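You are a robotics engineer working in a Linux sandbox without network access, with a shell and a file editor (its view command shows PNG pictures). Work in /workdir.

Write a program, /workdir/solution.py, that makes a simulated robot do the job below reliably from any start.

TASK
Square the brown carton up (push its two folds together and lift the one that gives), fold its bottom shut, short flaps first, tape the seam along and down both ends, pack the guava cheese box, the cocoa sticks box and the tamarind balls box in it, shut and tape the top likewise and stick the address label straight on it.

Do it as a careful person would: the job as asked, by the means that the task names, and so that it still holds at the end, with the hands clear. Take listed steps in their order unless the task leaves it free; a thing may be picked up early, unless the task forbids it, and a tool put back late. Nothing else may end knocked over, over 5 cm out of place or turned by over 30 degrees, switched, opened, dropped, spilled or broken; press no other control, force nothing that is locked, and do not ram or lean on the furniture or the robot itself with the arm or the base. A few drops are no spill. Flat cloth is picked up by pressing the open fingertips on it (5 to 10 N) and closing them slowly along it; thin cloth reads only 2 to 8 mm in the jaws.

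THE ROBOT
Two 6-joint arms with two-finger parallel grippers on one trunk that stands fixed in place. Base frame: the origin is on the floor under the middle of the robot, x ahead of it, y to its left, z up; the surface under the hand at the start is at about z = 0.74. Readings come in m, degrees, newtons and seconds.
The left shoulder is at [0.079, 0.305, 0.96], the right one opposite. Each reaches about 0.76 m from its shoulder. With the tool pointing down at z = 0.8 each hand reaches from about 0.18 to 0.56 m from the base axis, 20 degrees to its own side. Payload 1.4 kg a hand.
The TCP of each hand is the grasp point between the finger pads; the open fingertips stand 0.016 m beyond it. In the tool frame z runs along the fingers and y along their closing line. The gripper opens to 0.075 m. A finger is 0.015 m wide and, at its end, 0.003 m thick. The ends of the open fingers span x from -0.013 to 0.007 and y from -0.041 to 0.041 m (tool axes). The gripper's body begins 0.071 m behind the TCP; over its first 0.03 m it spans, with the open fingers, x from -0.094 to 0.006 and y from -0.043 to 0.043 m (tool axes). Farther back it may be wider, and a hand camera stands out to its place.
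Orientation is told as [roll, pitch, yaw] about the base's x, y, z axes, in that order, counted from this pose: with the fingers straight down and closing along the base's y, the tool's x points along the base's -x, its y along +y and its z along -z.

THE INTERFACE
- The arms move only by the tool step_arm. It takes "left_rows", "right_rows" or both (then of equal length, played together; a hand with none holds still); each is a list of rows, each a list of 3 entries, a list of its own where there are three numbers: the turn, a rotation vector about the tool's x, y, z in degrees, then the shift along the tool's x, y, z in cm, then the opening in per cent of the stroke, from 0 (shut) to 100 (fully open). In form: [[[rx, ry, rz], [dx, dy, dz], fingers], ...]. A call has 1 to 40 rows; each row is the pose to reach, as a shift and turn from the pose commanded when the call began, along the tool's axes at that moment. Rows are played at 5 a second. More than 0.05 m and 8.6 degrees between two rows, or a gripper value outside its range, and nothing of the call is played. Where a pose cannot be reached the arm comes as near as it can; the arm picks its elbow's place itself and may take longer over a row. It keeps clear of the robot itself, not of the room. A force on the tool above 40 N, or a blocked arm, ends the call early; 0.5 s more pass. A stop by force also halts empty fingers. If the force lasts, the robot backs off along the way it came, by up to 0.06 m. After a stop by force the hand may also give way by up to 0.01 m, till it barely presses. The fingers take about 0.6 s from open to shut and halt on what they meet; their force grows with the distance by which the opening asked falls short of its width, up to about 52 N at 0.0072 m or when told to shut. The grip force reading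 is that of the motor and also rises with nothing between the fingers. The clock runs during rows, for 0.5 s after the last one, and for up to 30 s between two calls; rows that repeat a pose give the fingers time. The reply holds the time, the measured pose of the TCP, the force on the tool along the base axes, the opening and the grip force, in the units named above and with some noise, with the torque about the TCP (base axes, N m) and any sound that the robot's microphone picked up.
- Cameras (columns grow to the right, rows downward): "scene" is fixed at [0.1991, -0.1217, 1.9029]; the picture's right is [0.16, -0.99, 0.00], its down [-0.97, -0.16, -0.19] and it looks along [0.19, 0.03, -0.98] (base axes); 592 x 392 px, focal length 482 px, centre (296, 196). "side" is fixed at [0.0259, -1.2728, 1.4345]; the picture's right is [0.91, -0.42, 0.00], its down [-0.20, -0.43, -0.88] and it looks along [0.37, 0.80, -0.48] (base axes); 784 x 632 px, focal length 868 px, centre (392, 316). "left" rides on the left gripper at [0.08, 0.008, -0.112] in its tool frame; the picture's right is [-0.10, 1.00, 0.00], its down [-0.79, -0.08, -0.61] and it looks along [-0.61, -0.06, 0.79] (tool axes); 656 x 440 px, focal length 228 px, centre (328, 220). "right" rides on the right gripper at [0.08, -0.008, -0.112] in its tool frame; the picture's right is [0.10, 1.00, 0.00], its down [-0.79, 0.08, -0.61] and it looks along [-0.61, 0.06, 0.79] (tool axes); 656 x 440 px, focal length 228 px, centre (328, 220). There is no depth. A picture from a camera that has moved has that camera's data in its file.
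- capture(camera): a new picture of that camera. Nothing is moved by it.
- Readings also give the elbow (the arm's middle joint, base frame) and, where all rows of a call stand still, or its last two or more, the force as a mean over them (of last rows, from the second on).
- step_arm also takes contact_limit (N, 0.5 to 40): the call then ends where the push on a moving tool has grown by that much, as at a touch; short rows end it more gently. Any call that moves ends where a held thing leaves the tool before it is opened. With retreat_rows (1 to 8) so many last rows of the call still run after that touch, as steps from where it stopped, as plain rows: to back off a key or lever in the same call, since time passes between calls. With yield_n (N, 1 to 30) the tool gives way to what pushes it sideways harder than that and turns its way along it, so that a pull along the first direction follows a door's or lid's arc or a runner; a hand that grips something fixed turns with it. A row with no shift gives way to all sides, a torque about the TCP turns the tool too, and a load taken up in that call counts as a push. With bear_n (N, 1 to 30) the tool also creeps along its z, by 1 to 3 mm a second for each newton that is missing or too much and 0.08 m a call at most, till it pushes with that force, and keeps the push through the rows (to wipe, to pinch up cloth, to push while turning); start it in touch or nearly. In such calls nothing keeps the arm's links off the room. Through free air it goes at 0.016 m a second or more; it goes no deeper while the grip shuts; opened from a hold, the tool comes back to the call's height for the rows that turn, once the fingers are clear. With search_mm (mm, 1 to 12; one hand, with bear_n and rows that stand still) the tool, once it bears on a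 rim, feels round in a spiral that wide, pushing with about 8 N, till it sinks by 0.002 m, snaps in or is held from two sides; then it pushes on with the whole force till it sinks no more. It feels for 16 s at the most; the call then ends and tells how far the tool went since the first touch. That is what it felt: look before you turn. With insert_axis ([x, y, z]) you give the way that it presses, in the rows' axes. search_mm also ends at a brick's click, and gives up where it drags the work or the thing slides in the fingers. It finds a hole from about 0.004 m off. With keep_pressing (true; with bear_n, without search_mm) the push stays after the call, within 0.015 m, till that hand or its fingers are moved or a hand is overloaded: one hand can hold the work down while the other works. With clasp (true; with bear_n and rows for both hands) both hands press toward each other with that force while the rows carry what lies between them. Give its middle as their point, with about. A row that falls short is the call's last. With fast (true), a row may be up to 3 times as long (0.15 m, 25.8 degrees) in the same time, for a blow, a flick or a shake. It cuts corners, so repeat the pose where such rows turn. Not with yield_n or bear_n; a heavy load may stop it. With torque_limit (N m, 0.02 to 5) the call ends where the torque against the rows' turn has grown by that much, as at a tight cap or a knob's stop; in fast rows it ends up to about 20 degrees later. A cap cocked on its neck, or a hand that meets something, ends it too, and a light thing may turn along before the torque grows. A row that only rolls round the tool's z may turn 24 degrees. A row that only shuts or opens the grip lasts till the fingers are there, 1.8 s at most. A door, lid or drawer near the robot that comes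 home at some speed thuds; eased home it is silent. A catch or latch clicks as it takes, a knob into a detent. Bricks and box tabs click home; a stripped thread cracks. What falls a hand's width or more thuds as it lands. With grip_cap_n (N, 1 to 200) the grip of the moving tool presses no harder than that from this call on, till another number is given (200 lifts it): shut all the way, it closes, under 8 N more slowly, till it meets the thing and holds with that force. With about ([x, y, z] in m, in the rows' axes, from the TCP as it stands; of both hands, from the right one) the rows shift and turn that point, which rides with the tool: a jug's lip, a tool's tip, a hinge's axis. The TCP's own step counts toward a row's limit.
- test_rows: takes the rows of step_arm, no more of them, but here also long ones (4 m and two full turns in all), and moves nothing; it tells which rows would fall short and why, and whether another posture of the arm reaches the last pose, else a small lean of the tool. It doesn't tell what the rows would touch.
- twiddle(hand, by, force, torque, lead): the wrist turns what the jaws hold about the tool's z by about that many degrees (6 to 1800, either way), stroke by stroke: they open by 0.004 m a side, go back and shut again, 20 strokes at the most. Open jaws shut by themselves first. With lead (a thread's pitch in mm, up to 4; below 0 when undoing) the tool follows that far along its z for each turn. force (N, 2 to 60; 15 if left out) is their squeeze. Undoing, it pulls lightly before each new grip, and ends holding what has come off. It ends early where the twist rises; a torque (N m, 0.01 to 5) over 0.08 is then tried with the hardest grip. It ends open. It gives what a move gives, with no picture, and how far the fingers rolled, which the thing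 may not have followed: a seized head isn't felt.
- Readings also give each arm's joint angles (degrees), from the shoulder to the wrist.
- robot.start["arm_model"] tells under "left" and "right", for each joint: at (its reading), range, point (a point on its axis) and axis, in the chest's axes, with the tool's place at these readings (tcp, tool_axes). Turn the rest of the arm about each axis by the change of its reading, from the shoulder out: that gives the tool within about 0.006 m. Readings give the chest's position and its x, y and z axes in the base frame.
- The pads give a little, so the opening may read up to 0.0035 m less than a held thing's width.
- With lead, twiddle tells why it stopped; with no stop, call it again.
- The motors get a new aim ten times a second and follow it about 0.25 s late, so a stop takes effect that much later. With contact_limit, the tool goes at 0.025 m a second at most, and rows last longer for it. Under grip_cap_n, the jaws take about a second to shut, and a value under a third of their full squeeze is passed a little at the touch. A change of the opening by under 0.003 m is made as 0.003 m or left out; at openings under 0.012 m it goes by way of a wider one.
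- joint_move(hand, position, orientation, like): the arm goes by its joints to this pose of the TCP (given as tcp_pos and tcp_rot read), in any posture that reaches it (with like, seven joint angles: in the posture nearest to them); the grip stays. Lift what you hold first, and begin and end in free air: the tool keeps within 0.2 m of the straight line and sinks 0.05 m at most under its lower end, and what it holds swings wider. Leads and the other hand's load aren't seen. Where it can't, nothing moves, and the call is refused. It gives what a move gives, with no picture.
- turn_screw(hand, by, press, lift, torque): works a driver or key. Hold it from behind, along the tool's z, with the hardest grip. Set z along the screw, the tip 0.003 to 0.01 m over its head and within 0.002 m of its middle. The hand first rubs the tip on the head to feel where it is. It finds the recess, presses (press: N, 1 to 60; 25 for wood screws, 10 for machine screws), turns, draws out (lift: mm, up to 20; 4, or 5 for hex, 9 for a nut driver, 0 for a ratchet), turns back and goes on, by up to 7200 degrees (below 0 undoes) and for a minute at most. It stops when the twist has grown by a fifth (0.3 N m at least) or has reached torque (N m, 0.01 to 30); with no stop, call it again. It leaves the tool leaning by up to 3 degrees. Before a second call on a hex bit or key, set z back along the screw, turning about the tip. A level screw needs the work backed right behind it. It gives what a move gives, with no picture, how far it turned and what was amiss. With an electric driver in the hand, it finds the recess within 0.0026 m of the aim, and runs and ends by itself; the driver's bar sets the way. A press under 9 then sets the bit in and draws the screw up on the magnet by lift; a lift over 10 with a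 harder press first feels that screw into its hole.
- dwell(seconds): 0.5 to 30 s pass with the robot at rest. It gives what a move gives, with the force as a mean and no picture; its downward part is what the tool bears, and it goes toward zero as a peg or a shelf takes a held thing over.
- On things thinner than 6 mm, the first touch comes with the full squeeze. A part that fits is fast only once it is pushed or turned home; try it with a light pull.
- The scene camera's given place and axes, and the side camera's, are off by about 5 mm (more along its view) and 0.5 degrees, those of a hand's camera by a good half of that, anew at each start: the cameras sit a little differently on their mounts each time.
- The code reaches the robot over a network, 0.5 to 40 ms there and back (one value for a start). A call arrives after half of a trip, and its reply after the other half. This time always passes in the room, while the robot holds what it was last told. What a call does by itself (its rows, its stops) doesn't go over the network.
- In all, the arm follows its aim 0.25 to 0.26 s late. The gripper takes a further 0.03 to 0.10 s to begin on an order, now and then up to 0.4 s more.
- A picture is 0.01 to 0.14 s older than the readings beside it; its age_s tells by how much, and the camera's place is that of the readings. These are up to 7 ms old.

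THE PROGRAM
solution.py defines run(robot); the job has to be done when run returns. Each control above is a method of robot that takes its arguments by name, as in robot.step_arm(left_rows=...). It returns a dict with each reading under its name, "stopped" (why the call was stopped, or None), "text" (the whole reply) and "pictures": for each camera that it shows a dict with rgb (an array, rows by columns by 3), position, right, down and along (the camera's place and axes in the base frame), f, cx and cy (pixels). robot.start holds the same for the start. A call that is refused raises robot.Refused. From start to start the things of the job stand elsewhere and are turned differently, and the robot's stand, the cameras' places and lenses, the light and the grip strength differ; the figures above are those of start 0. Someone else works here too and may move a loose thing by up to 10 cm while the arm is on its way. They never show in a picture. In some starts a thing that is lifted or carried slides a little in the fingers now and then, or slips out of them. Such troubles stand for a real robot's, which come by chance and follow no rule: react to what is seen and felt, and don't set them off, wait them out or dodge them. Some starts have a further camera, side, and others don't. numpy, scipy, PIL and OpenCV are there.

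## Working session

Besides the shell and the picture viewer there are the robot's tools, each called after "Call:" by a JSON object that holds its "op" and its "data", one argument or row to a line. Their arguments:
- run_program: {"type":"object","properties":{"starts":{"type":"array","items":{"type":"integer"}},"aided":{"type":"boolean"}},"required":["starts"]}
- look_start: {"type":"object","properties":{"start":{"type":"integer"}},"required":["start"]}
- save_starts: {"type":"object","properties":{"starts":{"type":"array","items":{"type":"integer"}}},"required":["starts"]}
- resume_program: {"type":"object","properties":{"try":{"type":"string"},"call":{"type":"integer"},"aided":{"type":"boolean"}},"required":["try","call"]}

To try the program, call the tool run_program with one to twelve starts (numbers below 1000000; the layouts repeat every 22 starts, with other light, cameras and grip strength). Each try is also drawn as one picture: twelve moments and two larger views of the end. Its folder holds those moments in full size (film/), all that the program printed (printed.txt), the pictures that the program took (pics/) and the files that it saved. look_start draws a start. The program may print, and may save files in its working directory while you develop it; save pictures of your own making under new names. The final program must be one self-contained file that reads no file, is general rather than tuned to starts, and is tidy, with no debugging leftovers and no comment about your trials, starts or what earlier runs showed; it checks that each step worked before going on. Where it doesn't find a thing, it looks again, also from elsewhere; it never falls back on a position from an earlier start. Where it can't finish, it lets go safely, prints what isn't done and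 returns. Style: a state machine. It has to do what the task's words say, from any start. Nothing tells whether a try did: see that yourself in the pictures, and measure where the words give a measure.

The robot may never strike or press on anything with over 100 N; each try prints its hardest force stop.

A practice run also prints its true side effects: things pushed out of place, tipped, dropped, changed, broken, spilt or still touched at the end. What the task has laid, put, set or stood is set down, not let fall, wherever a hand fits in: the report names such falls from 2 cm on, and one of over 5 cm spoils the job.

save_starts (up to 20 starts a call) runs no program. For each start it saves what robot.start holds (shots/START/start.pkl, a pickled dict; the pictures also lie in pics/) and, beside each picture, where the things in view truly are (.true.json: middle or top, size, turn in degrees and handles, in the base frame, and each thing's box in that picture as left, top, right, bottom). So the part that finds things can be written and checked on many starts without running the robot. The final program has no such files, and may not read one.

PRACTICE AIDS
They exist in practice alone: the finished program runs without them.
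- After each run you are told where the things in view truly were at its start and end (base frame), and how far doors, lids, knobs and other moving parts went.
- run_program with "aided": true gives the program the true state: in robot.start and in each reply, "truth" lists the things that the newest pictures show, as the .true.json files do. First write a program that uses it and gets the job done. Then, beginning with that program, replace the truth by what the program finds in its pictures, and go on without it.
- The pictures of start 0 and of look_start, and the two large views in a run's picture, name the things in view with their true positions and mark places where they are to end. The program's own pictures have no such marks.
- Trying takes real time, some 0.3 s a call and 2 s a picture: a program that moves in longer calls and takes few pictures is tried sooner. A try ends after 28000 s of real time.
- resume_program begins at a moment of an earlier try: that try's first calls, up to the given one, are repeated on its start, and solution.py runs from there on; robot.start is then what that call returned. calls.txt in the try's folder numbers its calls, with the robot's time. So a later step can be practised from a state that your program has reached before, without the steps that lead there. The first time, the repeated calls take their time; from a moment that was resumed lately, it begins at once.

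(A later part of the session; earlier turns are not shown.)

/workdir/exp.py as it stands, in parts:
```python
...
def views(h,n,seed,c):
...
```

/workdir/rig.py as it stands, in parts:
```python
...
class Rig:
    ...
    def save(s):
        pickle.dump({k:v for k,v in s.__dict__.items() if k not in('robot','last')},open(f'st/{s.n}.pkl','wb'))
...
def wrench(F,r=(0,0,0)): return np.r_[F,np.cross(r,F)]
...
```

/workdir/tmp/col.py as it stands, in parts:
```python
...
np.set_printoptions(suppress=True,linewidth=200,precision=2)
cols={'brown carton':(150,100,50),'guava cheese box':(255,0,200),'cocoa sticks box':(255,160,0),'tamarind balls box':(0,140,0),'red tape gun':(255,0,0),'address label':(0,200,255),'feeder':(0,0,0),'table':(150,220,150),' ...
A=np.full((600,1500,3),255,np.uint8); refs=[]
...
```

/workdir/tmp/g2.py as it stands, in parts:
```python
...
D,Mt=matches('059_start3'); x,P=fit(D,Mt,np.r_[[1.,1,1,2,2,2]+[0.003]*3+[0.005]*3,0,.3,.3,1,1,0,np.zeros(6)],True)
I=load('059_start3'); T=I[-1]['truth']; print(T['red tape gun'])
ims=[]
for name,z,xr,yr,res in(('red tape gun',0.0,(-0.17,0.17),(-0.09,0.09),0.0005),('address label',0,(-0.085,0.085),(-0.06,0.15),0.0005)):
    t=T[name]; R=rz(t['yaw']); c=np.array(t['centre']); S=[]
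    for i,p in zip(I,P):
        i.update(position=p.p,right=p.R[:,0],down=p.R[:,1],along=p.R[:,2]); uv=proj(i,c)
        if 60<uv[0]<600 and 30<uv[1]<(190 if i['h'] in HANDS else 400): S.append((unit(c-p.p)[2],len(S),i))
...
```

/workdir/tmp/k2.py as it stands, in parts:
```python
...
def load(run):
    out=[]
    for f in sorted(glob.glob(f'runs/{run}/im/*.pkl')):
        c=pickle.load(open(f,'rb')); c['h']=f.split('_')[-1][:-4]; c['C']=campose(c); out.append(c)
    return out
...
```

View /workdir/tmp/a.png

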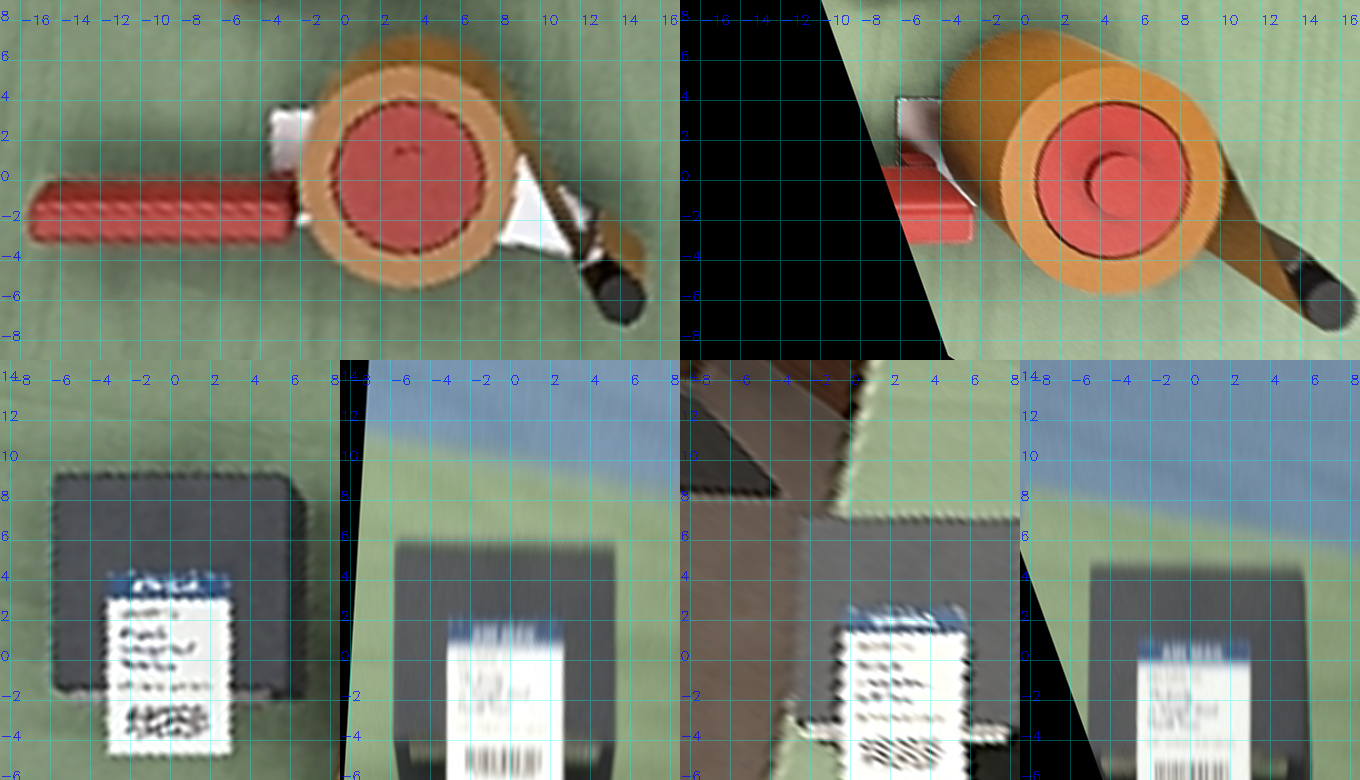

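```bash
cd /workdir; mkdir -p parts; cat > parts/a_geometry.py <<'E'
"""Make up a brown carton, pack three boxes in it, tape it shut and label it.

The job is a state machine (class Job). Things are found by fitting their outlines to the
pictures; the same fit calibrates the arms and the cameras. Lengths are in metres, angles in
degrees and forces in newtons.
"""
import itertools
import math

import cv2
import numpy as np
from scipy.spatial.transform import Rotation

TABLE = 0.74
UP = np.array([0.0, 0.0, 1.0])
TIP = np.array([0.0, 0.0, 0.016])
TOOL_DOWN = np.diag([-1.0, 1.0, -1.0])


class Trouble(Exception):
    """A step did not work; it may be tried again."""


# ------------------------------------------------------------------------------ geometry

def cos_sin(angle):
    return math.cos(math.radians(angle)), math.sin(math.radians(angle))


def rx(angle):
    c, s = cos_sin(angle)
    return np.array([[1, 0, 0], [0, c, -s], [0, s, c]])


def ry(angle):
    c, s = cos_sin(angle)
    return np.array([[c, 0, s], [0, 1, 0], [-s, 0, c]])


def rz(angle):
    c, s = cos_sin(angle)
    return np.array([[c, -s, 0], [s, c, 0], [0, 0, 1]])


def norm(vectors):
    return np.linalg.norm(vectors, axis=-1)


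def unit(vectors):
    return np.asarray(vectors) / norm(vectors)[..., None]


def heading(vector):
    return math.degrees(math.atan2(vector[1], vector[0]))


def nearest(angle, wanted, period=180):
    """The angle, changed by whole periods to lie nearest to the wanted one."""
    return (angle - wanted + period / 2) % period - period / 2 + wanted


def aim(azimuth, dip, roll=0):
    """Tool axes that point along an azimuth and dip below level; unrolled, the camera is below."""
    return rz(azimuth) @ ry(90 + dip) @ rz(roll)


class Pose:
    """A place and three axes. As a tool's aim it also carries the wrench to exert there."""

    def __init__(self, p=(0, 0, 0), R=np.eye(3), wrench=np.zeros(6)):
        self.p, self.R, self.wrench = np.asarray(p, float), R, wrench

    def __matmul__(self, other):
        if isinstance(other, Pose):
            return Pose(self.p + self.R @ other.p, self.R @ other.R)
        return np.asarray(other, float) @ self.R.T + self.p

    @property
    def yaw(self):
        return heading(self.R[:, 0])

    def inverse(self):
        return Pose(-self.R.T @ self.p, self.R.T)

    def moved(self, shift):
        return Pose(self.p + shift, self.R)

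    def raised(self, height):
        return self.moved(height * UP)

    def backed(self, distance):
        return self.moved(-distance * self.R[:, 2])

    def turned(self, R):
        return Pose(self.p, self.R @ R)

    def pressing(self, force, at=TIP):
        return Pose(self.p, self.R, np.r_[force, np.cross(self.R @ at, force)])

    def turn_to(self, other):
        return Rotation.from_matrix(self.R.T @ other.R).as_rotvec(degrees=True)

    def toward(self, other, share):
        return Pose(self.p + (other.p - self.p) * share,
                    self.R @ rotation(self.turn_to(other) * share),
                    self.wrench + (other.wrench - self.wrench) * share)


def rotation(vector):
    return cv2.Rodrigues(np.radians(vector))[0]


def tip_at(point, R, tip=TIP):
    """The tool pose with these axes that puts the fingertips on a point."""
    return Pose(point - R @ tip, R)


CUBE = np.array(list(itertools.product((0.0, 1.0), repeat=3)))


def block(low, high):
    """The eight corners of a cuboid."""
    return low + CUBE * np.subtract(high, low)


def beads(first, last, radius, count):
    """A row of balls, each as x, y, z and radius."""
    return np.c_[np.linspace(first, last, count), np.full(count, radius)]


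def placed(pose, balls):
    return np.c_[pose @ balls[:, :3], balls[:, 3]]


def ball_gap(some, others):
    return (norm(some[:, None, :3] - others[:, :3]) - some[:, None, 3] - others[:, 3]).min()


class Solids:
    """Cuboids to keep clear of."""

    def __init__(self, blocks):
        blocks = np.asarray(blocks)
        edges = blocks[:, [4, 2, 1]] - blocks[:, :1]
        self.axes, self.half = unit(edges), norm(edges) / 2
        self.origin = np.einsum('bij,bj->bi', self.axes, blocks.mean(1))

    def gaps(self, balls):
        local = (balls[:, :3] @ self.axes.reshape(-1, 3).T).reshape(len(balls), -1, 3)
        beyond = np.abs(local - self.origin) - self.half
        distance = norm(np.maximum(beyond, 0)) + np.minimum(beyond.max(2), 0)
        return distance.min(1) - balls[:, 3]

    def gap(self, balls):
        return self.gaps(balls).min()
E
cat > parts/b_arm.py <<'E'
# ------------------------------------------------------------------------------ the arms

FULL_OPENING = 0.075
FINGER = np.vstack([[(0, .002, .012, .004), (-.002, .003, 0, .007), (-.004, .005, -.016, .009),
                     (-.024, .005, -.018, .008)],
                    beads((-.006, .011, -.036), (-.04, .011, -.038), .012, 3),
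                    beads((-.005, .014, -.056), (-.084, .014, -.058), .012, 4)])
PALM = np.vstack([beads((-.008, y, -.08), (-.08, y, -.08), .014, 4) for y in (-.03, 0, .03)]
                 + [beads((-.044, 0, -.11), (-.044, 0, -.175), .033, 3), [(-.08, 0, -.1, .018)]])
STALK = np.vstack([beads((0, 0, -.126), (.06, 0, -.123), .009, 5), [(.088, 0, -.122, .021)]])


class Arm:
    """One arm: its kinematics, its calibration and its last readings.

    Joints are yaw, shoulder, elbow, wrist pitch, wrist swing and roll. The calibration x holds
    the six joints' offsets, then the shift and the turn of the camera on its mount.
    """

    UPPER, FORE, WRIST, HAND, OFFSET, BEND = 0.264, 0.2522, 0.074, 0.1663, 0.0439, 13.76
    LOW = np.array([-148.0, -88, 24, -88, -88, -118])
    HIGH = np.array([148.0, 118, 175, 88, 88, 118])
    SERVO_GIVE = np.array([0.72, 0.72, 0.72, 5.5, 5.5, 5.5])
    GEAR_GIVE = np.array([0.04, 0.04, 0.04, 0.4, 0.4, 0.4])
    GEAR_PLAY = np.array([0, 0, 0, 0.12, 0.12, 0.12])
    LINK_WEIGHTS = np.array([13.7, 9.8, 4.4, 3.9, 5.9])

    def __init__(self, name):
        self.name = name
        self.side = 1 if name == 'left' else -1
        self.base = np.array([0.06, 0.3 * self.side, 0.96])
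        self.x = np.zeros(12)
        self.sigma = np.array([0.6, 0.6, 0.6, 1.0, 1.2, 3.0] + [0.0025] * 3 + [0.25] * 3)
        self.trim = np.zeros(6)
        self.jaws = FULL_OPENING
        self.cargo, self.weight = np.zeros((0, 4)), 0.0
        self.reading = self.angles = self.opening = self.force = None
        self.goal = self.sent = None
        self.in_step = False

    def read(self, reply):
        if f'{self.name}_tcp_pos' in reply:
            turn = Rotation.from_euler('xyz', reply[f'{self.name}_tcp_rot'], degrees=True)
            self.reading = Pose(reply[f'{self.name}_tcp_pos'], turn.as_matrix() @ TOOL_DOWN)
            self.angles = reply[f'{self.name}_joint angles']
            self.opening = reply[f'{self.name}_opening']
            self.force = np.array(reply[f'{self.name}_contact_force'])

    def carry(self, balls=np.zeros((0, 4)), weight=0.0):
        """Note what the hand holds, as balls in the tool's frame."""
        self.cargo, self.weight = balls, weight

    def bearing(self, point):
        return heading(point - self.base)

    def joints(self, pose):
        wrist = pose @ (-self.OFFSET, 0, -self.HAND) - self.base
        yaw = heading(wrist)
        R = rz(-yaw) @ pose.R
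        pitch = nearest(heading((R[2, 2], R[0, 2])), 120, 360)
        swing = math.degrees(math.asin(np.clip(R[1, 2], -1, 1)))
        roll = heading((ry(pitch) @ rx(-swing)).T @ R[:, 0])
        c, s = cos_sin(pitch)
        out, up = math.hypot(*wrist[:2]) - 0.02 - self.WRIST * s, wrist[2] - self.WRIST * c
        stretch = (out ** 2 + up ** 2 - self.UPPER ** 2 - self.FORE ** 2) / (2 * self.UPPER * self.FORE)
        bend = math.degrees(math.acos(np.clip(stretch, -1, 1)))
        c, s = cos_sin(bend)
        shoulder = heading((up, out)) - heading((self.UPPER + self.FORE * c, self.FORE * s))
        elbow = bend + self.BEND
        return np.array([yaw, shoulder, elbow, pitch - shoulder - elbow, swing, roll])

    def slack(self, pose):
        """By how many degrees the pose stays within the joints' ranges."""
        q = self.joints(pose)
        return min((q - self.LOW).min(), (self.HIGH - q).min())

    def chain(self, q):
        """The places of shoulder, elbow and both wrist joints, the wrist's axes and the tool."""
        plane = rz(q[0])
        wrist_axes = plane @ ry(q[1] + q[2] + q[3])
        shoulder = self.base + 0.02 * plane[:, 0]
        elbow = shoulder + self.UPPER * plane @ ry(q[1])[:, 2]
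        wrist = elbow + self.FORE * plane @ ry(q[1] + q[2] - self.BEND)[:, 2]
        knuckle = wrist + self.WRIST * wrist_axes[:, 2]
        R = wrist_axes @ rx(-q[4]) @ rz(q[5])
        tool = Pose(knuckle + R @ (self.OFFSET, 0, self.HAND), R)
        return shoulder, elbow, wrist, knuckle, wrist_axes, tool

    def tool(self, q):
        return self.chain(q)[-1]

    def torques(self, q, wrench):
        """The joint torques that bear the links, and those that bear the cargo and the wrench."""
        shoulder, elbow, wrist, knuckle, wrist_axes, tool = self.chain(q)
        axes = np.array([UP] + [wrist_axes[:, 1]] * 3 + [-wrist_axes[:, 0], tool.R[:, 2]])
        pivots = np.array([self.base, shoulder, elbow, wrist, knuckle, knuckle])
        middles = np.array([(shoulder + elbow) / 2, (elbow + wrist) / 2, (wrist + knuckle) / 2,
                            knuckle + 0.02 * axes[5], knuckle + 0.08 * axes[5]])
        rise = np.cross(axes[:, None], middles - pivots[:, None])[..., 2]
        loads = np.cross(axes, tool.p - pivots) @ wrench[:3] + axes @ wrench[3:]
        if self.weight:
            loads += self.weight * np.cross(axes, tool @ self.cargo[:, :3].mean(0) - pivots)[:, 2]
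        return np.triu(rise, -1) @ self.LINK_WEIGHTS, loads

    def misreading(self, q, wrench):
        """True joint angles less read ones."""
        torque = sum(self.torques(q, wrench))
        return self.x[:6] - self.GEAR_GIVE * torque - self.GEAR_PLAY * np.tanh(torque / 0.05)

    def order(self, pose):
        """The pose to command so that the tool truly comes to this one and exerts its wrench."""
        q = self.joints(pose)
        give = self.SERVO_GIVE * self.torques(q, pose.wrench)[1]
        return self.tool(q - self.misreading(q, pose.wrench) + give + self.trim)

    @property
    def pose(self):
        """Where the tool truly is."""
        q = self.joints(self.reading)
        return self.tool(q + self.misreading(q, self.goal.wrench))

    def balls(self, q, jaws=None):
        """The arm's bulk: upper arm (6 balls), forearm (6), wrist (4), hand, camera and cargo."""
        shoulder, elbow, wrist, knuckle, wrist_axes, tool = self.chain(q)
        finger = FINGER + (0, (self.jaws if jaws is None else jaws) / 2, 0, 0)
        hand = np.vstack([PALM, finger, finger * (1, -1, 1, 1), STALK, self.cargo])
        hump = elbow - 0.06 * rz(q[0]) @ ry(q[1] + q[2])[:, 0]
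        motor = -wrist_axes[:, 0]
        return np.vstack([beads(shoulder, elbow, 0.045, 6),
                          beads(hump, (5 * wrist + hump) / 6, 0.053, 6),
                          beads(wrist, (wrist + knuckle) / 2, 0.04, 2),
                          beads(knuckle + 0.045 * motor, knuckle + 0.072 * motor, 0.035, 2),
                          placed(tool, hand)])
E
cat > parts/c_things.py <<'E'
# ------------------------------------------------------------------------------ the things

class Thing:
    """A thing on the table, made of cuboids. x begins with its place and yaw."""

    period = 180

    def __init__(self, name, colours, parts=None):
        self.name, self.colours, self.parts = name, colours, parts
        self.x = np.zeros(3)
        self.sigma = np.array([0.03, 0.03, 15.0])
        self.on_table = False

    @property
    def pose(self):
        return Pose((self.x[0], self.x[1], TABLE), rz(self.x[2]))

    def put(self, pose):
        self.x[:3] = *pose.p[:2], pose.yaw

    def shape(self):
        return self.parts

    def blocks(self):
        return self.pose @ self.shape()

    def bulk(self):
        """The cuboids that the arms keep clear of."""
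        return self.blocks()


class Box(Thing):
    def __init__(self, name, colours, size, weight=0.0):
        length, width, height = self.size = size
        self.weight = weight
        corners = block((-length / 2, -width / 2, 0), (length / 2, width / 2, height))
        super().__init__(name, colours, corners[None])


class Gun(Thing):
    """The tape gun on its side: the handle toward -x, the roller toward +x."""

    period = 360
    MIDDLE = 0.029
    HUB = np.array([0.038, 0.0075, 0])
    ROLLER = np.array([0.1415, -0.0505, MIDDLE])
    RADIUS = 0.012

    def __init__(self):
        handle = block((-0.153, -0.029, 0.014), (-0.02, -0.005, 0.044))
        slat = block((-0.054, -0.0107, 0.005), (0.054, 0.0107, 0.053))
        roll = [Pose(self.HUB, rz(22.5 * k)) @ slat for k in range(8)]
        super().__init__('tape gun', {'red': 1, 'orange': 1, 'pink': 0.8, 'card': 0.8},
                         np.array([handle] + roll))

    def bulk(self):
        head = block((0.08, -0.063, 0), (0.154, 0, 0.056))
        return self.pose @ np.array([head, self.parts[0], *self.parts[1::2]])


class Label(Thing):
    """The white part of the label on its feeder; its free end lies toward -x."""

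    LENGTH, HEIGHT = 0.09, 0.075

    def __init__(self):
        sheet = block((-0.045, -0.03, self.HEIGHT - 0.0002), (0.032, 0.03, self.HEIGHT + 0.0002))
        super().__init__('address label', {'white': 1}, sheet[None])


class Carton(Thing):
    """The carton, lying on its front wall or standing, with its seam along x.

    x holds the place and the yaw, the angle between the front and the left wall, and the angles
    by which the four upper and the four lower flaps are folded in. Of a lying carton, the upper
    flaps are those toward -y.
    """

    LENGTH, WIDTH, HEIGHT, FLAP, CARD = 0.21, 0.14, 0.101, 0.0713, 0.0036
    LEFT, FRONT, RIGHT, BACK = range(4)

    def __init__(self):
        super().__init__('brown carton', {'card': 1, 'orange': 0.8})
        self.x = np.r_[0, 0, 0, 2.0, np.zeros(8)]
        self.sigma = np.r_[self.sigma, np.zeros(9)]
        self.lying = True

    @property
    def corner(self):
        return self.x[3]

    @property
    def upper(self):
        return self.x[4:8]

    @property
    def lower(self):
        return self.x[8:]

    def stance(self):
        """The frame in the middle of the four walls, seen from the carton's place on the table."""
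        if self.lying:
            return Pose((0, 0, self.CARD + self.WIDTH / 2 * cos_sin(self.corner)[1]), rx(90))
        legs = self.FLAP * np.cos(np.radians(self.lower[1::2])).max()
        return Pose((0, 0, self.HEIGHT / 2 + max(legs, self.CARD)))

    @property
    def middle(self):
        return self.pose @ self.stance()

    @property
    def rim(self):
        return self.middle @ Pose(self.HEIGHT / 2 * UP)

    def wall(self, k):
        """A wall's frame (x inward, z along the tube) in the middle's, and its half sizes."""
        c, s = cos_sin(self.corner)
        sign = 1 if k in (self.RIGHT, self.BACK) else -1
        if k % 2:
            frame = Pose(sign * self.WIDTH / 2 * np.array([c, s, 0]), rz(90 * k))
            halves = self.LENGTH / 2, self.HEIGHT / 2
        else:
            frame = Pose((sign * self.LENGTH / 2, 0, 0), rz(90 * k + self.corner - 90))
            halves = self.WIDTH / 2, self.HEIGHT / 2 - self.CARD
        return frame @ Pose((-self.CARD / 2, 0, 0)), *halves

    def flap(self, k, angle):
        """The frame of an upper flap at an angle: on its hinge, x inward, z toward its edge."""
        frame, _, height = self.wall(k)
        return self.middle @ frame @ Pose(height * UP, ry(angle))

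    def shape(self):
        stance, half, parts = self.stance(), self.CARD / 2, []
        for k in range(4):
            frame, width, height = self.wall(k)
            frame = stance @ frame
            flap = block((-half, 0.002 - width, 0), (half, width - 0.002, self.FLAP))
            parts += [frame @ block((-half, -width - half, -height), (half, width + half, height)),
                      frame @ Pose(height * UP, ry(self.upper[k])) @ flap,
                      frame @ Pose(-height * UP, ry(180 - self.lower[k])) @ flap]
        return np.array(parts)
E
cat > parts/d_vision.py <<'E'
# ------------------------------------------------------------------------------ vision

# Tints as log(red / green) and log(blue / green), counted from the table's own.
TINTS = {'table': [(0, 0), (-0.02, -0.1)],
         'card': [(0.36, -0.12), (0.31, -0.04), (0.42, -0.28)],
         'orange': [(0.55, -0.55), (0.62, -1.0), (0.7, -1.6)],
         'pink': [(0.45, 0.25), (0.68, 0.29), (0.95, 0.36)],
         'red': [(0.95, 0.12), (1.4, 0.05)],
         'green': [(-0.17, -0.06), (-0.3, -0.22), (-0.55, -0.4)],
         'grey': [(0.12, 0.24), (0.19, 0.17)],
         'blue': [(-0.15, 0.5)]}
COLOURS = list(TINTS) + ['white']
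FINGERTIPS = np.array([(0.007, -0.039, 0.016), (0.007, 0.039, 0.016)])


class Mount:
    """The calibration of a fixed camera: its shift and its turn."""

    def __init__(self):
        self.x = np.zeros(6)
        self.sigma = np.array([0.005, 0.005, 0.01, 0.5, 0.5, 0.5])


class View:
    """One picture, sorted into colours, with the camera's pose and the arms' bulk at that time."""

    def __init__(self, picture, owner, arms, table_tints):
        self.rgb, self.owner = np.asarray(picture['rgb']), owner
        self.size = self.rgb.shape[:2]
        self.focal, self.centre = picture['f'], np.array([picture['cx'], picture['cy']]) - 0.5
        axes = np.column_stack([picture['right'], picture['down'], picture['along']])
        self.told = Pose(picture['position'], Rotation.from_matrix(axes).as_matrix())
        self.postures = {arm: (arm.joints(arm.pose) - arm.x[:6], arm.opening) for arm in arms}
        if owner in arms:
            self.told = owner.reading.inverse() @ self.told
        self.colour = self.sort_colours(table_tints.setdefault(owner, []))
        self.robot = None
        self.mask_robot()

    @property
    def mount(self):
        return self.told @ Pose(self.owner.x[-6:-3], rotation(self.owner.x[-3:]))

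    @property
    def pose(self):
        if self.owner not in self.postures:
            return self.mount
        return self.owner.tool(self.postures[self.owner][0] + self.owner.x[:6]) @ self.mount

    def project(self, points, pose=None):
        """The pixels of points, and their depths."""
        local = (pose or self.pose).inverse() @ points
        depth = local[..., 2]
        return self.centre + self.focal * local[..., :2] / np.maximum(depth, 0.01)[..., None], depth

    def on_table(self, pixels):
        """Where the rays of pixels meet the table's plane."""
        pose = self.pose
        rays = np.c_[(pixels - self.centre) / self.focal, np.ones(len(pixels))] @ pose.R.T
        return pose.p + rays * (TABLE - pose.p[2]) / np.minimum(rays[:, 2:], -1e-3)

    def sort_colours(self, known_tints):
        logs = np.log(cv2.GaussianBlur(self.rgb.astype(np.float32), (0, 0), 0.7) + 4)
        tint = logs[..., [0, 2, 1]] - logs[..., 1:2] * (1, 1, 0)
        rows, columns = np.mgrid[:self.size[0]:4, :self.size[1]:4].reshape(2, -1)
        sample, spots = tint[rows, columns], self.on_table(np.c_[columns, rows])
        green = ((np.abs(spots[:, :2] - (0.45, -0.2)) < (0.14, 0.45)).all(1)
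                 & (sample[:, 0] < 0.01) & (sample[:, :2].sum(1) < -0.18))
        if green.sum() > 150:
            known_tints.append(np.median(sample[green], 0))
        if not known_tints:
            return np.full(self.size, COLOURS.index('blue'))
        tint -= np.median(known_tints, 0)
        kinds = [(k, shade) for k, shades in enumerate(TINTS.values()) for shade in shades]
        distances = [(tint[..., 0] - u) ** 2 + 0.6 * (tint[..., 1] - v) ** 2 for _, (u, v) in kinds]
        colour = np.array([k for k, _ in kinds])[np.argmin(distances, 0)]
        colour[(colour == COLOURS.index('grey')) & (tint[..., 2] > 0.05)] = COLOURS.index('white')
        return colour.astype(np.uint8)

    def shows(self, colour):
        return (self.colour == COLOURS.index(colour)).astype(np.uint8)

    def mask_robot(self):
        self.robot = np.zeros(self.size, np.uint8)
        for arm, (q, opening) in self.postures.items():
            balls = arm.balls(q + arm.x[:6], opening)
            for pixel, depth, radius in zip(*self.project(balls[:, :3]), balls[:, 3]):
                if depth > radius + 0.03:
                    slant = math.hypot(self.focal, norm(pixel - self.centre))
                    cv2.circle(self.robot, pixel.round().astype(int).tolist(),
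                               int(slant * (radius + 0.004) / depth) + 2, 1, -1)

    def draw(self, blocks):
        """The blocks' silhouette, and the edges of their outlines as pairs of corner numbers."""
        mask, edges = np.zeros(self.size, np.uint8), []
        for k, (pixels, depths) in enumerate(zip(*self.project(blocks))):
            if depths.min() > 0.02:
                hull = cv2.convexHull(pixels.astype(np.float32), returnPoints=False).ravel()
                cv2.fillConvexPoly(mask, (pixels[hull] * 16).round().astype(np.int32), 1, shift=4)
                edges += zip(8 * k + hull, 8 * k + np.roll(hull, -1))
        return mask, np.array(edges, int).reshape(-1, 2)

    def evidence(self, thing, others):
        """Per pixel: 1 in the thing's colours, -1 in others, 0 where something may hide it."""
        weights = np.array([thing.colours.get(name, -1) for name in COLOURS], np.float32)
        hidden = self.robot.copy()
        for other in others:
            hidden |= cv2.dilate(self.draw(other.bulk())[0], np.ones((3, 3)))
        return weights[self.colour] * (1 - hidden)

    def outline_term(self, thing, evidence, reach):
        """Match the thing's outline to colour steps within reach; gives the misfit's function."""
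        mask, edges = self.draw(thing.blocks())
        corners = self.project(thing.blocks().reshape(-1, 3))[0]
        counts = np.minimum(norm(corners[edges[:, 1]] - corners[edges[:, 0]]) / 3, 25).astype(int)
        if counts.sum() < 5:
            return None
        first, last = np.repeat(edges, counts, 0).T
        share = np.concatenate([(np.arange(n) + 0.5) / n for n in counts])[:, None]

        def samples():
            points = thing.blocks().reshape(-1, 3)
            return self.project(points[first] * (1 - share) + points[last] * share)[0]

        pixels = samples()
        outward = unit(corners[last] - corners[first])[:, ::-1] * (1, -1)
        steps = np.arange(-reach - 3, reach + 3) + 0.5
        profile = look_up(evidence, pixels[:, None] + steps[:, None] * outward[:, None])
        windows = np.lib.stride_tricks.sliding_window_view(profile, 6, axis=1)
        contrast = windows @ np.repeat([1 / 6, -1 / 6], 3)
        offsets = np.arange(-reach, reach + 1)
        best = (contrast - 0.15 * np.abs(offsets) / reach).argmax(1)
        each = np.arange(len(best))
        found = pixels + outward * (offsets[best] + windows[each, best].sum(1) / 2)[:, None]
        good = (contrast[each, best] > 0.65) & (look_up(mask, (pixels + 2 * outward)[None])[0] == 0)
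        if good.sum() < 4:
            return None
        return lambda: ((samples() - found) * outward).sum(1)[good]


def look_up(image, pixels):
    """Interpolate an image at a two-dimensional array of pixels; 0 outside of it."""
    return cv2.remap(image, pixels.astype(np.float32), None, cv2.INTER_LINEAR)


def improve(priors, terms, tolerance):
    """One robust Gauss-Newton step on the x of all that priors names.

    Each term is a function that gives misfits in pixels, with what it depends on.
    """
    slots = [(item, k) for item in priors for k in np.flatnonzero(item.sigma)]
    normal = np.eye(len(slots))
    slope = np.array([(item.x[k] - priors[item][k]) / item.sigma[k] for item, k in slots])
    for function, depends in terms:
        misfit = function()
        jacobian = np.zeros((len(misfit), len(slots)))
        for column, (item, k) in enumerate(slots):
            if item in depends:
                item.x[k] += 1e-3 * item.sigma[k]
                jacobian[:, column] = (function() - misfit) / 1e-3
                item.x[k] -= 1e-3 * item.sigma[k]
        weighted = jacobian.T / (tolerance + misfit ** 2 / tolerance) ** 2
        normal += weighted @ jacobian
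        slope += weighted @ misfit
    for (item, k), step in zip(slots, np.linalg.solve(normal, slope)):
        item.x[k] -= step * item.sigma[k]


def fit(priors, evidence, reaches, extra_terms=()):
    """Fit outlines from coarse to fine; evidence holds an image for each (thing, view)."""
    for reach in reaches:
        terms = [(view.outline_term(thing, image, reach), (thing, view.owner))
                 for (thing, view), image in evidence.items()]
        improve(priors, [term for term in terms if term[0]] + list(extra_terms), reach / 2.5)


def inner_points(thing, count=90):
    """Points spread through the thing, in its own frame."""
    random, parts = np.random.default_rng(0), thing.shape()
    edges = parts[:, [4, 2, 1]] - parts[:, :1]
    volumes = norm(edges).prod(1)
    chosen = random.choice(len(parts), count, p=volumes / volumes.sum())
    return parts[chosen, 0] + np.einsum('ni,nij->nj', random.random((count, 3)), edges[chosen])


def agreement(evidence, points):
    """How well each row of points lies in the thing's colours, from -1 to 1."""
    total, seen = 0, 0
    for (_, view), image in evidence.items():
        pixels, depths = view.project(points)
        values = look_up(image, pixels) * (depths > 0.03)
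        total, seen = total + values, seen + np.abs(values)
    return (total / np.maximum(seen, 1)).mean(1)


def search(thing, evidence, spots, yaws):
    """Put the thing at the spot and the yaw that agree best with the pictures."""
    points = inner_points(thing)
    scores = np.array([agreement(evidence, spots[:, None] + points @ rz(yaw).T) for yaw in yaws])
    k, spot = np.unravel_index(scores.argmax(), scores.shape)
    thing.put(Pose(spots[spot], rz(yaws[k])))


def grid(centre, half_x, half_y, step):
    """Spots on the table round a centre."""
    x, y = np.mgrid[-half_x:half_x + 1e-6:step, -half_y:half_y + 1e-6:step].reshape(2, -1)
    return np.c_[x + centre[0], y + centre[1], np.full(len(x), TABLE)]


def fingertip_term(views):
    """Ties a hand's camera to the open fingers, whose tips stand still in all of its pictures."""
    view = views[0]
    fingers = np.mean([other.shows('grey') for other in views], 0) > 0.7
    fingers = cv2.morphologyEx(fingers.astype(np.uint8), cv2.MORPH_OPEN, np.ones((3, 3)))
    pixels = np.argwhere(fingers)[:, ::-1]
    tips = []
    for expected in view.project(FINGERTIPS, view.told)[0]:
        near = pixels[norm(pixels - expected) < 25]
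        if not len(near):
            raise Trouble(f'the {view.owner.name} camera does not show the fingers')
        tips.append((near[near[:, 1] <= near[:, 1].min() + 1, 0].mean(), near[:, 1].min()))
    return lambda: np.tile((view.project(FINGERTIPS, view.mount)[0] - tips).ravel(), 10), (view.owner,)
E
cat > build.py <<'E'
import glob
open('/workdir/job.py','w').write('\n\n'.join(open(f).read() for f in sorted(glob.glob('/workdir/parts/*.py'))))
E
python3 build.py; cat > tmp/v1.py <<'E'
import sys,glob,pickle; sys.path.insert(0,'/workdir')
from job import *
from PIL import Image
np.set_printoptions(suppress=True,linewidth=200,precision=2)
PAL=np.array([(150,220,150),(150,100,50),(255,160,0),(255,0,200),(255,0,0),(0,110,0),(60,60,60),(0,0,255),(255,255,255)],np.uint8)
out={'left':[],'right':[]}; ims=[]
for d in sorted(glob.glob('shots/*')):
    st=pickle.load(open(d+'/start.pkl','rb')); arms=[Arm('left'),Arm('right')]
    for a in arms: a.read(st); a.goal=a.reading
    for a in arms:
        v=View(st['pictures'][a.name],a,arms,{})
        try: out[a.name].append(fingertip_term([v])[0]()[:4])
        except Trouble: pass
        if (d[6:],a.name) in(('2','right'),('7','right'),('13','left'),('21','right')): ims.append(PAL[v.colour]//(1+v.robot[...,None]))
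    if d[6:] in('15','9'): v=View(st['pictures']['scene'],Mount(),arms,{}); ims.append(cv2.resize(PAL[v.colour]//(1+v.robot[...,None]),(656,440)))
for k,v in out.items(): print(k,len(v),np.mean(v,0),np.median(v,0),np.std(v,0),np.std(np.array(v)[:,0]-np.array(v)[:,2]))
Image.fromarray(np.vstack([np.hstack(ims[:3]),np.hstack(ims[3:])])).resize((1500,670)).save('tmp/a.png')
E
python3 tmp/v1.py
```

```text
left 42 [-3.95  3.31 -3.87 16.2 ] [-2.44 -3.52 -0.16 24.05] [ 6.5  13.17  7.45 12.32] 9.660412217677374
right 42 [ 1.8  -4.76 -0.44 -4.91] [ 1.99 -5.07 -0.24 -5.1 ] [3.24 3.44 2.74 3.32] 2.8077658388798103
```

View /workdir/tmp/a.png

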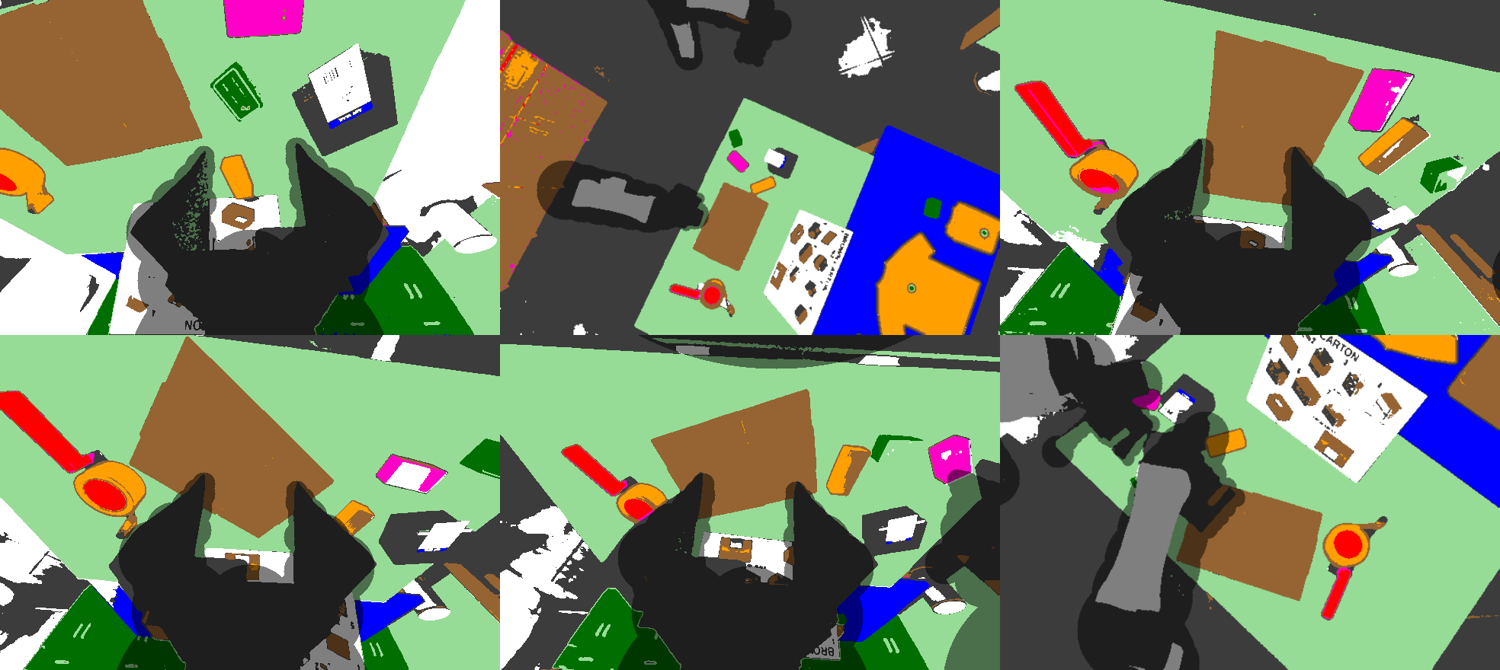

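```bash
cd /workdir; sed -i 's/^FINGERTIPS = .*/FINGERTIPS = np.array([(0.0034, -0.0397, 0.016), (0.0034, 0.0397, 0.016)])/' parts/d_vision.py
cat > parts/e_world.py <<'E'
# ------------------------------------------------------------------------------ the world

class World:
    """What is known of the table and of the things on it."""

    def __init__(self):
        self.carton, self.gun, self.label = Carton(), Gun(), Label()
        self.feeder = Box('label feeder', {'grey': 1, 'white': 0.8, 'blue': 0.8}, (0.11, 0.12, 0.074))
        self.boxes = [Box('guava cheese box', {'pink': 1, 'red': 0.8, 'white': 0}, (0.095, 0.048, 0.032), 1.7),
                      Box('cocoa sticks box', {'orange': 1, 'card': 0.5, 'white': 0}, (0.11, 0.044, 0.036), 1.2),
                      Box('tamarind balls box', {'green': 1, 'white': 0}, (0.075, 0.05, 0.038), 0.9)]
        self.things = [self.carton, self.gun, self.feeder, *self.boxes]
        self.top = None
        self.leaflet = block((0.58, -0.7, TABLE), (0.9, 0.1, TABLE + 0.3))

    def fixtures(self):
        """The table, the leaflet on it and the robot's own stand."""
        return [block((0.1, -1, 0.6), (1.3, 0.6, TABLE)), self.leaflet,
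                block((-0.2, -0.42, 0.84), (0.15, 0.42, 0.89))]

    def obstacles(self, but=()):
        bulks = [thing.bulk() for thing in self.things + [self.label]
                 if thing.on_table and thing not in but]
        return Solids(np.concatenate([self.fixtures()] + bulks))

    def depth_on_top(self, points):
        """How far points lie inside the table top's edges."""
        return (self.top.half[0] - np.abs(points @ self.top.axes[0].T - self.top.origin[0]))[..., :2].min(-1)

    def find_table(self, views):
        """Find the table's top, and the leaflet that leans back from its foot on it."""
        spots = grid((0.55, -0.2), 0.5, 0.75, 0.005).reshape(201, -1, 3)
        def seen(colour):
            return np.array([look_up(view.shows(colour) * (1 - view.robot), view.project(spots)[0])
                             * (norm(spots - view.pose.p) < 2.2 * (view.pose.p[2] - TABLE))
                             for view in views])
        green = seen('table').any(0)
        (x, y), size, yaw = cv2.minAreaRect(spots[largest_patch(green)][:, :2].astype(np.float32))
        half = np.r_[size, 0.01] / 2
        self.top = Solids([Pose((x, y, TABLE), rz(yaw)) @ block(-half, half)])
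        sheet = spots[largest_patch(seen('white').any(0) & ~green & (self.depth_on_top(spots) > 0))]
        yaw = max(range(-40, 41), key=lambda a: ((sheet - sheet.mean(0)) @ rz(a))[:, 0].min())
        local = sheet @ rz(yaw)
        foot = local[local[:, 0] < local[:, 0].min() + 0.03]
        self.leaflet = (Pose(rz(yaw) @ (foot[:, 0].min(), 0, TABLE), rz(yaw) @ ry(15))
                        @ block((0, foot[:, 1].min() - 0.01, 0), (0.15, foot[:, 1].max() + 0.01, 0.31)))

    def evidence(self, thing, views):
        beneath = self.feeder if thing is self.label else None
        others = [other for other in self.things if other.on_table and other not in (thing, beneath)]
        return {(thing, view): view.evidence(thing, others) for view in views}

    def locate(self, thing, views, least=0.7):
        """Fit a thing to the pictures: near its last place, or else anywhere on the table."""
        evidence, before = self.evidence(thing, views), thing.x.copy()
        for near in (True, False) if thing.on_table else (False,):
            if near:
                spots, yaws = grid(thing.x, 0.04, 0.04, 0.005), thing.x[2] + np.arange(-16, 17, 4)
            else:
                spots, yaws = grid((0.48, -0.2), 0.32, 0.6, 0.01), np.arange(0, thing.period, 7.5)
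                spots = spots[self.depth_on_top(spots) > 0.02]
                spots = spots[Solids([self.leaflet]).gaps(np.c_[spots + 0.02 * UP, 0 * spots[:, 0]]) > 0.01]
            search(thing, evidence, spots, yaws)
            fit({thing: thing.x.copy()}, evidence, (12, 8, 6, 4, 3, 3, 2, 2))
            if agreement(evidence, thing.pose @ inner_points(thing)[None])[0] > least:
                thing.on_table = True
                return True
            thing.x = before.copy()
        return False

    def locate_label(self, views):
        """The label lies in the middle of the feeder's front edge; find which edge that is."""
        evidence = self.evidence(self.label, views)
        sides = [self.feeder.pose.turned(rz(90 * k)) @ Pose((-0.04, 0, 0)) for k in range(4)]
        points = inner_points(self.label)
        self.label.put(sides[agreement(evidence, np.array([side @ points for side in sides])).argmax()])
        fit({self.label: self.label.x.copy()}, evidence, (6, 4, 3, 2, 2))
        self.label.on_table = agreement(evidence, self.label.pose @ points[None])[0] > 0.3
        return self.label.on_table

    def orient_flat_carton(self, views):
        """Its outline is the same both ways round; the dark slits between the flaps are not."""
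        def darkness(turn):
            line = np.array([(-0.035, y, 0.01) for y in (-0.11, -0.09, -0.07, 0.07, 0.09, 0.11)])
            across = line[:, None] + np.linspace(-0.012, 0.012, 17)[:, None] * (1, 0, 0)
            total = 0
            for view in views:
                pixels = view.project(self.carton.pose.turned(rz(turn)) @ across)[0]
                shade = look_up(view.rgb[..., 0].astype(np.float32), pixels)
                shade = shade[look_up(view.shows('card'), pixels).mean(1) > 0.75]
                total += (1 - shade.min(1) / np.median(shade, 1)).sum()
            return total

        self.carton.x[2] = nearest(self.carton.x[2] + max((0, 180), key=darkness), -90, 360)

    def calibrate(self, views, things, reaches, extra_terms):
        """Fit the things, the arms and the cameras to the pictures, all at once."""
        priors = {view.owner: 0 * view.owner.x for view in views}
        priors.update({thing: thing.x.copy() for thing in things})
        evidence = {}
        for thing in things:
            evidence.update(self.evidence(thing, views))
        fit(priors, evidence, reaches, extra_terms)
        for view in views:
            view.mask_robot()


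def largest_patch(mask):
    count, labels, stats, _ = cv2.connectedComponentsWithStats(
        cv2.morphologyEx(mask.astype(np.uint8), cv2.MORPH_OPEN, np.ones((2, 2))))
    if count < 2:
        raise Trouble('the table is not in view')
    return labels == 1 + stats[1:, cv2.CC_STAT_AREA].argmax()
E
cat > dev.py <<'E'
import sys,glob,pickle,os,time; sys.path.insert(0,'/workdir')
import job
from job import *
from PIL import Image
np.set_printoptions(suppress=True,linewidth=220,precision=3)
def overlay(v,things,scale=1,at=None,half=0.2,px=360):
    im=v.rgb.copy(); off=np.zeros(2)
    if at is not None:
        c,d=v.project(np.array(at,float)); r=min(v.focal*half/max(d,0.05),300); scale=px/(2*r); off=c-r
        im=cv2.warpAffine(im,np.c_[np.eye(2)*scale,-off*scale],(px,px),flags=cv2.INTER_CUBIC)
    for t in things:
        B=t.blocks() if hasattr(t,'blocks') else t; m=np.zeros(im.shape[:2],np.uint8)
        for p,d in zip(*v.project(B)):
            if d.min()>0.02: cv2.fillConvexPoly(m,cv2.convexHull((((p-off)*scale)*16).astype(np.int32)),1,shift=4)
        cv2.drawContours(im,cv2.findContours(m,cv2.RETR_LIST,cv2.CHAIN_APPROX_NONE)[0],-1,(0,255,255),1)
    return im
def sheet(ims,fn='/workdir/tmp/a.png',n=4):
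    ims=list(ims); n=min(n,len(ims)); ims+=[ims[0]*0]*(-len(ims)%n)
    Image.fromarray(np.vstack([np.hstack(ims[i:i+n]) for i in range(0,len(ims),n)])).save(fn)
def true_xy(T,w):
    out={}
    for th,k in[(w.gun,'red tape gun'),(w.label,'address label'),(w.carton,'brown carton')]+[(b,b.name) for b in w.boxes]:
        if k in T:
            t=T[k]; P=Pose(t['centre'],rz(t['yaw']))
            if th is w.carton: P=P@Pose((0.07,0,0))
            if th is w.label: P=P.turned(rz(90))
            out[th]=np.r_[P.p[:2],P.yaw]
    return out
def errs(T,w):
    return ' '.join(f"{th.name[:4]}({(th.x[0]-x[0])*1e3:.0f},{(th.x[1]-x[1])*1e3:.0f},{nearest(th.x[2]-x[2],0,180 if th in w.boxes else 360):.1f})" for th,x in true_xy(T,w).items())
E
cat > tmp/v2.py <<'E'
import sys; sys.path.insert(0,'/workdir')
from dev import *
def setup(run,sel):
    arms=[Arm('left'),Arm('right')]; scene=Mount(); tints={}; V=[]
    for i,f in enumerate(sorted(glob.glob(f'runs/{run}/im/*.pkl'))):
        h=f.split('_')[-1][:-4]
        if h=='side' or (h!='scene' and not sel(i)): continue
        c=pickle.load(open(f,'rb'))
        for a in arms: m=c['meas'][a.name]; a.goal=a.reading=Pose(m.p,m.R); a.opening=0.075
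        V.append(View(c,{'left':arms[0],'right':arms[1],'scene':scene}[h],arms,tints))
    w=World(); w.find_table(V[:1])
    ok=[w.locate(t,V[:1]) for t in w.things]
    ex=[fingertip_term([v for v in V if v.owner is a]) for a in arms]
    w.calibrate(V,[w.carton],(30,20,12,8,5),ex)
    ok2=[w.locate(t,V) for t in w.things]; w.locate_label(V); w.orient_flat_carton(V)
    w.calibrate(V,w.things+[w.label],(6,4,3,2,2),ex); w.find_table(V)
    return w,arms,V,c['truth'],ex,(sum(ok),sum(ok2))
if __name__=='__main__':
  for run in sys.argv[1:]:
    for sel in(lambda i:True,lambda i:i%3==0,lambda i:i%3==1):
        t=time.time(); w,arms,V,T,ex,ok=setup(run,sel); print(run,ok,round(time.time()-t),errs(T,w),(w.feeder.pose.inverse()@w.label.pose.p))
        for a in arms:
            P=[tip_at(np.array([0.43,-0.15,z]),aim(-70*a.side,e,r)) for z,e,r in((0.75,85,0),(0.9,50,170 if a.side<0 else 0))]; P[1]=tip_at(np.array([0.5,0,0.9]),aim(-30*a.side,25,60))
            print('    ',a.x[:6].round(1),(a.x[6:9]*1e3).round(1),[((a.order(p)@TIP-p@TIP)*1e3).round(1).tolist() for p in P])
        if len(V)>30: sheet([overlay(v,w.things+[w.label,w.leaflet[None]],at=(0.5,-0.15,0.75),half=0.45,px=480) for v in(V[0],V[8],V[30])])
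E
python3 build.py; python3 tmp/v2.py 059_start15 059_start3 059_start5
```

```text
059_start15 (6, 5) 28 tape(-10,-0,1.3) addr(-3,-1,-0.6) brow(-7,-1,-0.3) guav(-5,1,-0.3) coco(-5,-0,0.6) tama(-4,0,-0.3) [-0.044 -0.001  0.   ]
     [-0.1 -0.6  0.3  0.7  0.5 -0.6] [ 1.4 -0.2  1.6] [[-39.6, 48.6, -4.5], [4.1, -4.0, 6.3]]
     [-1.  -0.5  0.3  1.1  1.4  4.2] [ 2.9  2.2 -3.6] [[9.6, 4.8, 1.1], [2.9, 4.9, 5.6]]
059_start15 (6, 5) 11 tape(-13,-1,1.0) addr(-4,-1,-0.8) brow(-8,-2,-0.5) guav(-5,0,-1.0) coco(-5,-2,0.2) tama(-2,-1,-0.5) [-0.044 -0.001  0.   ]
     [-0.3 -0.6  0.4  0.5  0.6 -0.7] [1.1 0.4 0.1] [[-38.7, 49.7, -3.8], [5.1, -3.0, 6.6]]
     [-1.  -0.2  0.4  0.9  1.5  4.2] [ 1.5  4.6 -5.6] [[10.5, 5.4, 3.3], [3.2, 5.3, 7.9]]
059_start15 (6, 6) 7 tape(-10,-1,0.6) addr(5,-1,-0.1) brow(-5,-2,-0.5) guav(-3,0,-0.8) coco(-3,-2,0.1) tama(-1,1,-1.4) [-0.039  0.001  0.   ]
     [-0.3 -0.7  0.6  0.4  0.7 -0.2] [0.1 0.5 1. ] [[-38.6, 49.7, -4.1], [5.7, -3.2, 6.3]]
     [-1.1 -0.4  0.1  1.1  1.5  4.3] [ 2.3  1.9 -2.9] [[8.4, 5.5, 1.1], [1.3, 5.6, 4.9]]
059_start3 (6, 6) 14 tape(-5,2,0.1) addr(-2,1,-0.3) brow(-3,1,0.2) guav(-2,9,-1.1) coco(-3,1,-0.3) tama(-2,2,0.3) [-0.049 -0.002  0.   ]
     [-0.3 -0.4 -0.1  0.5  1.6 -0.7] [-2.7 -3.1  1.7] [[-42.1, 49.0, -5.2], [2.0, -4.2, 3.5]]
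     [-0.2 -0.6 -0.   0.4  0.9 -3.6] [-0.  -2.6 -3. ] [[0.3, 1.3, -1.1], [3.3, 2.7, 4.5]]
059_start3 (6, 6) 7 tape(-5,7,0.9) addr(-7,6,0.1) brow(-5,6,0.7) guav(-7,7,0.4) coco(-7,6,0.5) tama(-6,6,1.5) [-0.046 -0.01   0.   ]
     [ 0.  -0.6  0.2  0.7  1.5 -0.9] [-3.  -3.6 -1.1] [[-42.4, 46.3, -5.2], [2.2, -7.2, 5.5]]
     [ 0.4 -0.7  0.1  0.3  1.  -3.4] [ 0.7 -1.6 -3.4] [[2.5, -3.0, -0.8], [7.3, -2.4, 4.5]]
059_start3 (6, 5) 12 tape(-9,5,1.2) addr(-5,1,-0.0) brow(-4,2,0.2) guav(-1,3,-1.5) coco(-4,2,0.1) tama(6,-6,-2.5) [-0.049  0.002  0.   ]
     [ 0.2 -0.7  0.3  0.3  1.  -0.7] [-3.  -2.7  2.9] [[-43.8, 47.7, -5.7], [1.6, -7.0, 3.7]]
     [-0.1 -0.5 -0.3  0.7  0.9 -3.2] [-0.7 -2.2 -3.3] [[0.8, 0.3, -1.0], [3.5, 1.1, 4.8]]
059_start5 (6, 5) 32 tape(-2,3,0.1) addr(3,3,-6.3) brow(-1,0,-0.6) guav(2,4,-2.2) coco(0,0,-0.2) tama(-0,0,-0.6) [-0.007  0.039  0.   ]
     [ 0.3 -0.2 -0.2  0.2 -0.9  1.6] [ 2.  -2.2  2.5] [[-42.1, 50.6, -2.9], [0.3, -1.3, 4.0]]
     [-0.4 -0.8  0.1 -0.1  0.3  3.1] [-3.  -1.3 -0.3] [[1.9, 1.5, -1.9], [0.3, 2.0, -2.0]]
059_start5 (6, 5) 14 tape(-1,3,1.0) addr(4,5,-9.7) brow(-1,-0,-0.1) guav(2,2,-0.8) coco(-1,1,0.2) tama(-1,-0,0.3) [0.003 0.033 0.   ]
     [ 0.5 -0.2 -0.1  0.2 -1.1  1.4] [ 1.8 -1.2  2.8] [[-42.6, 50.1, -2.9], [-0.1, -2.0, 4.2]]
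     [-0.3 -1.3  0.9 -0.6  0.2  2.9] [-2.1 -0.1  0.1] [[2.9, 1.7, -2.5], [2.6, 2.9, -3.2]]
059_start5 (6, 5) 14 tape(-5,5,-1.5) addr(2,-0,-0.1) brow(-2,1,-0.9) guav(3,1,0.4) coco(0,1,-0.2) tama(-1,1,-0.6) [-0.004  0.049  0.   ]
     [ 0.3 -0.3 -0.3  0.5 -0.8  1.7] [ 2.2 -4.4  2. ] [[-42.1, 50.3, -4.8], [0.1, -1.3, 2.7]]
     [-0.3 -0.5 -0.1 -0.1  0.4  3.2] [-1.3 -0.9 -1.5] [[2.4, 0.7, 0.0], [0.5, 0.8, -0.3]]
```

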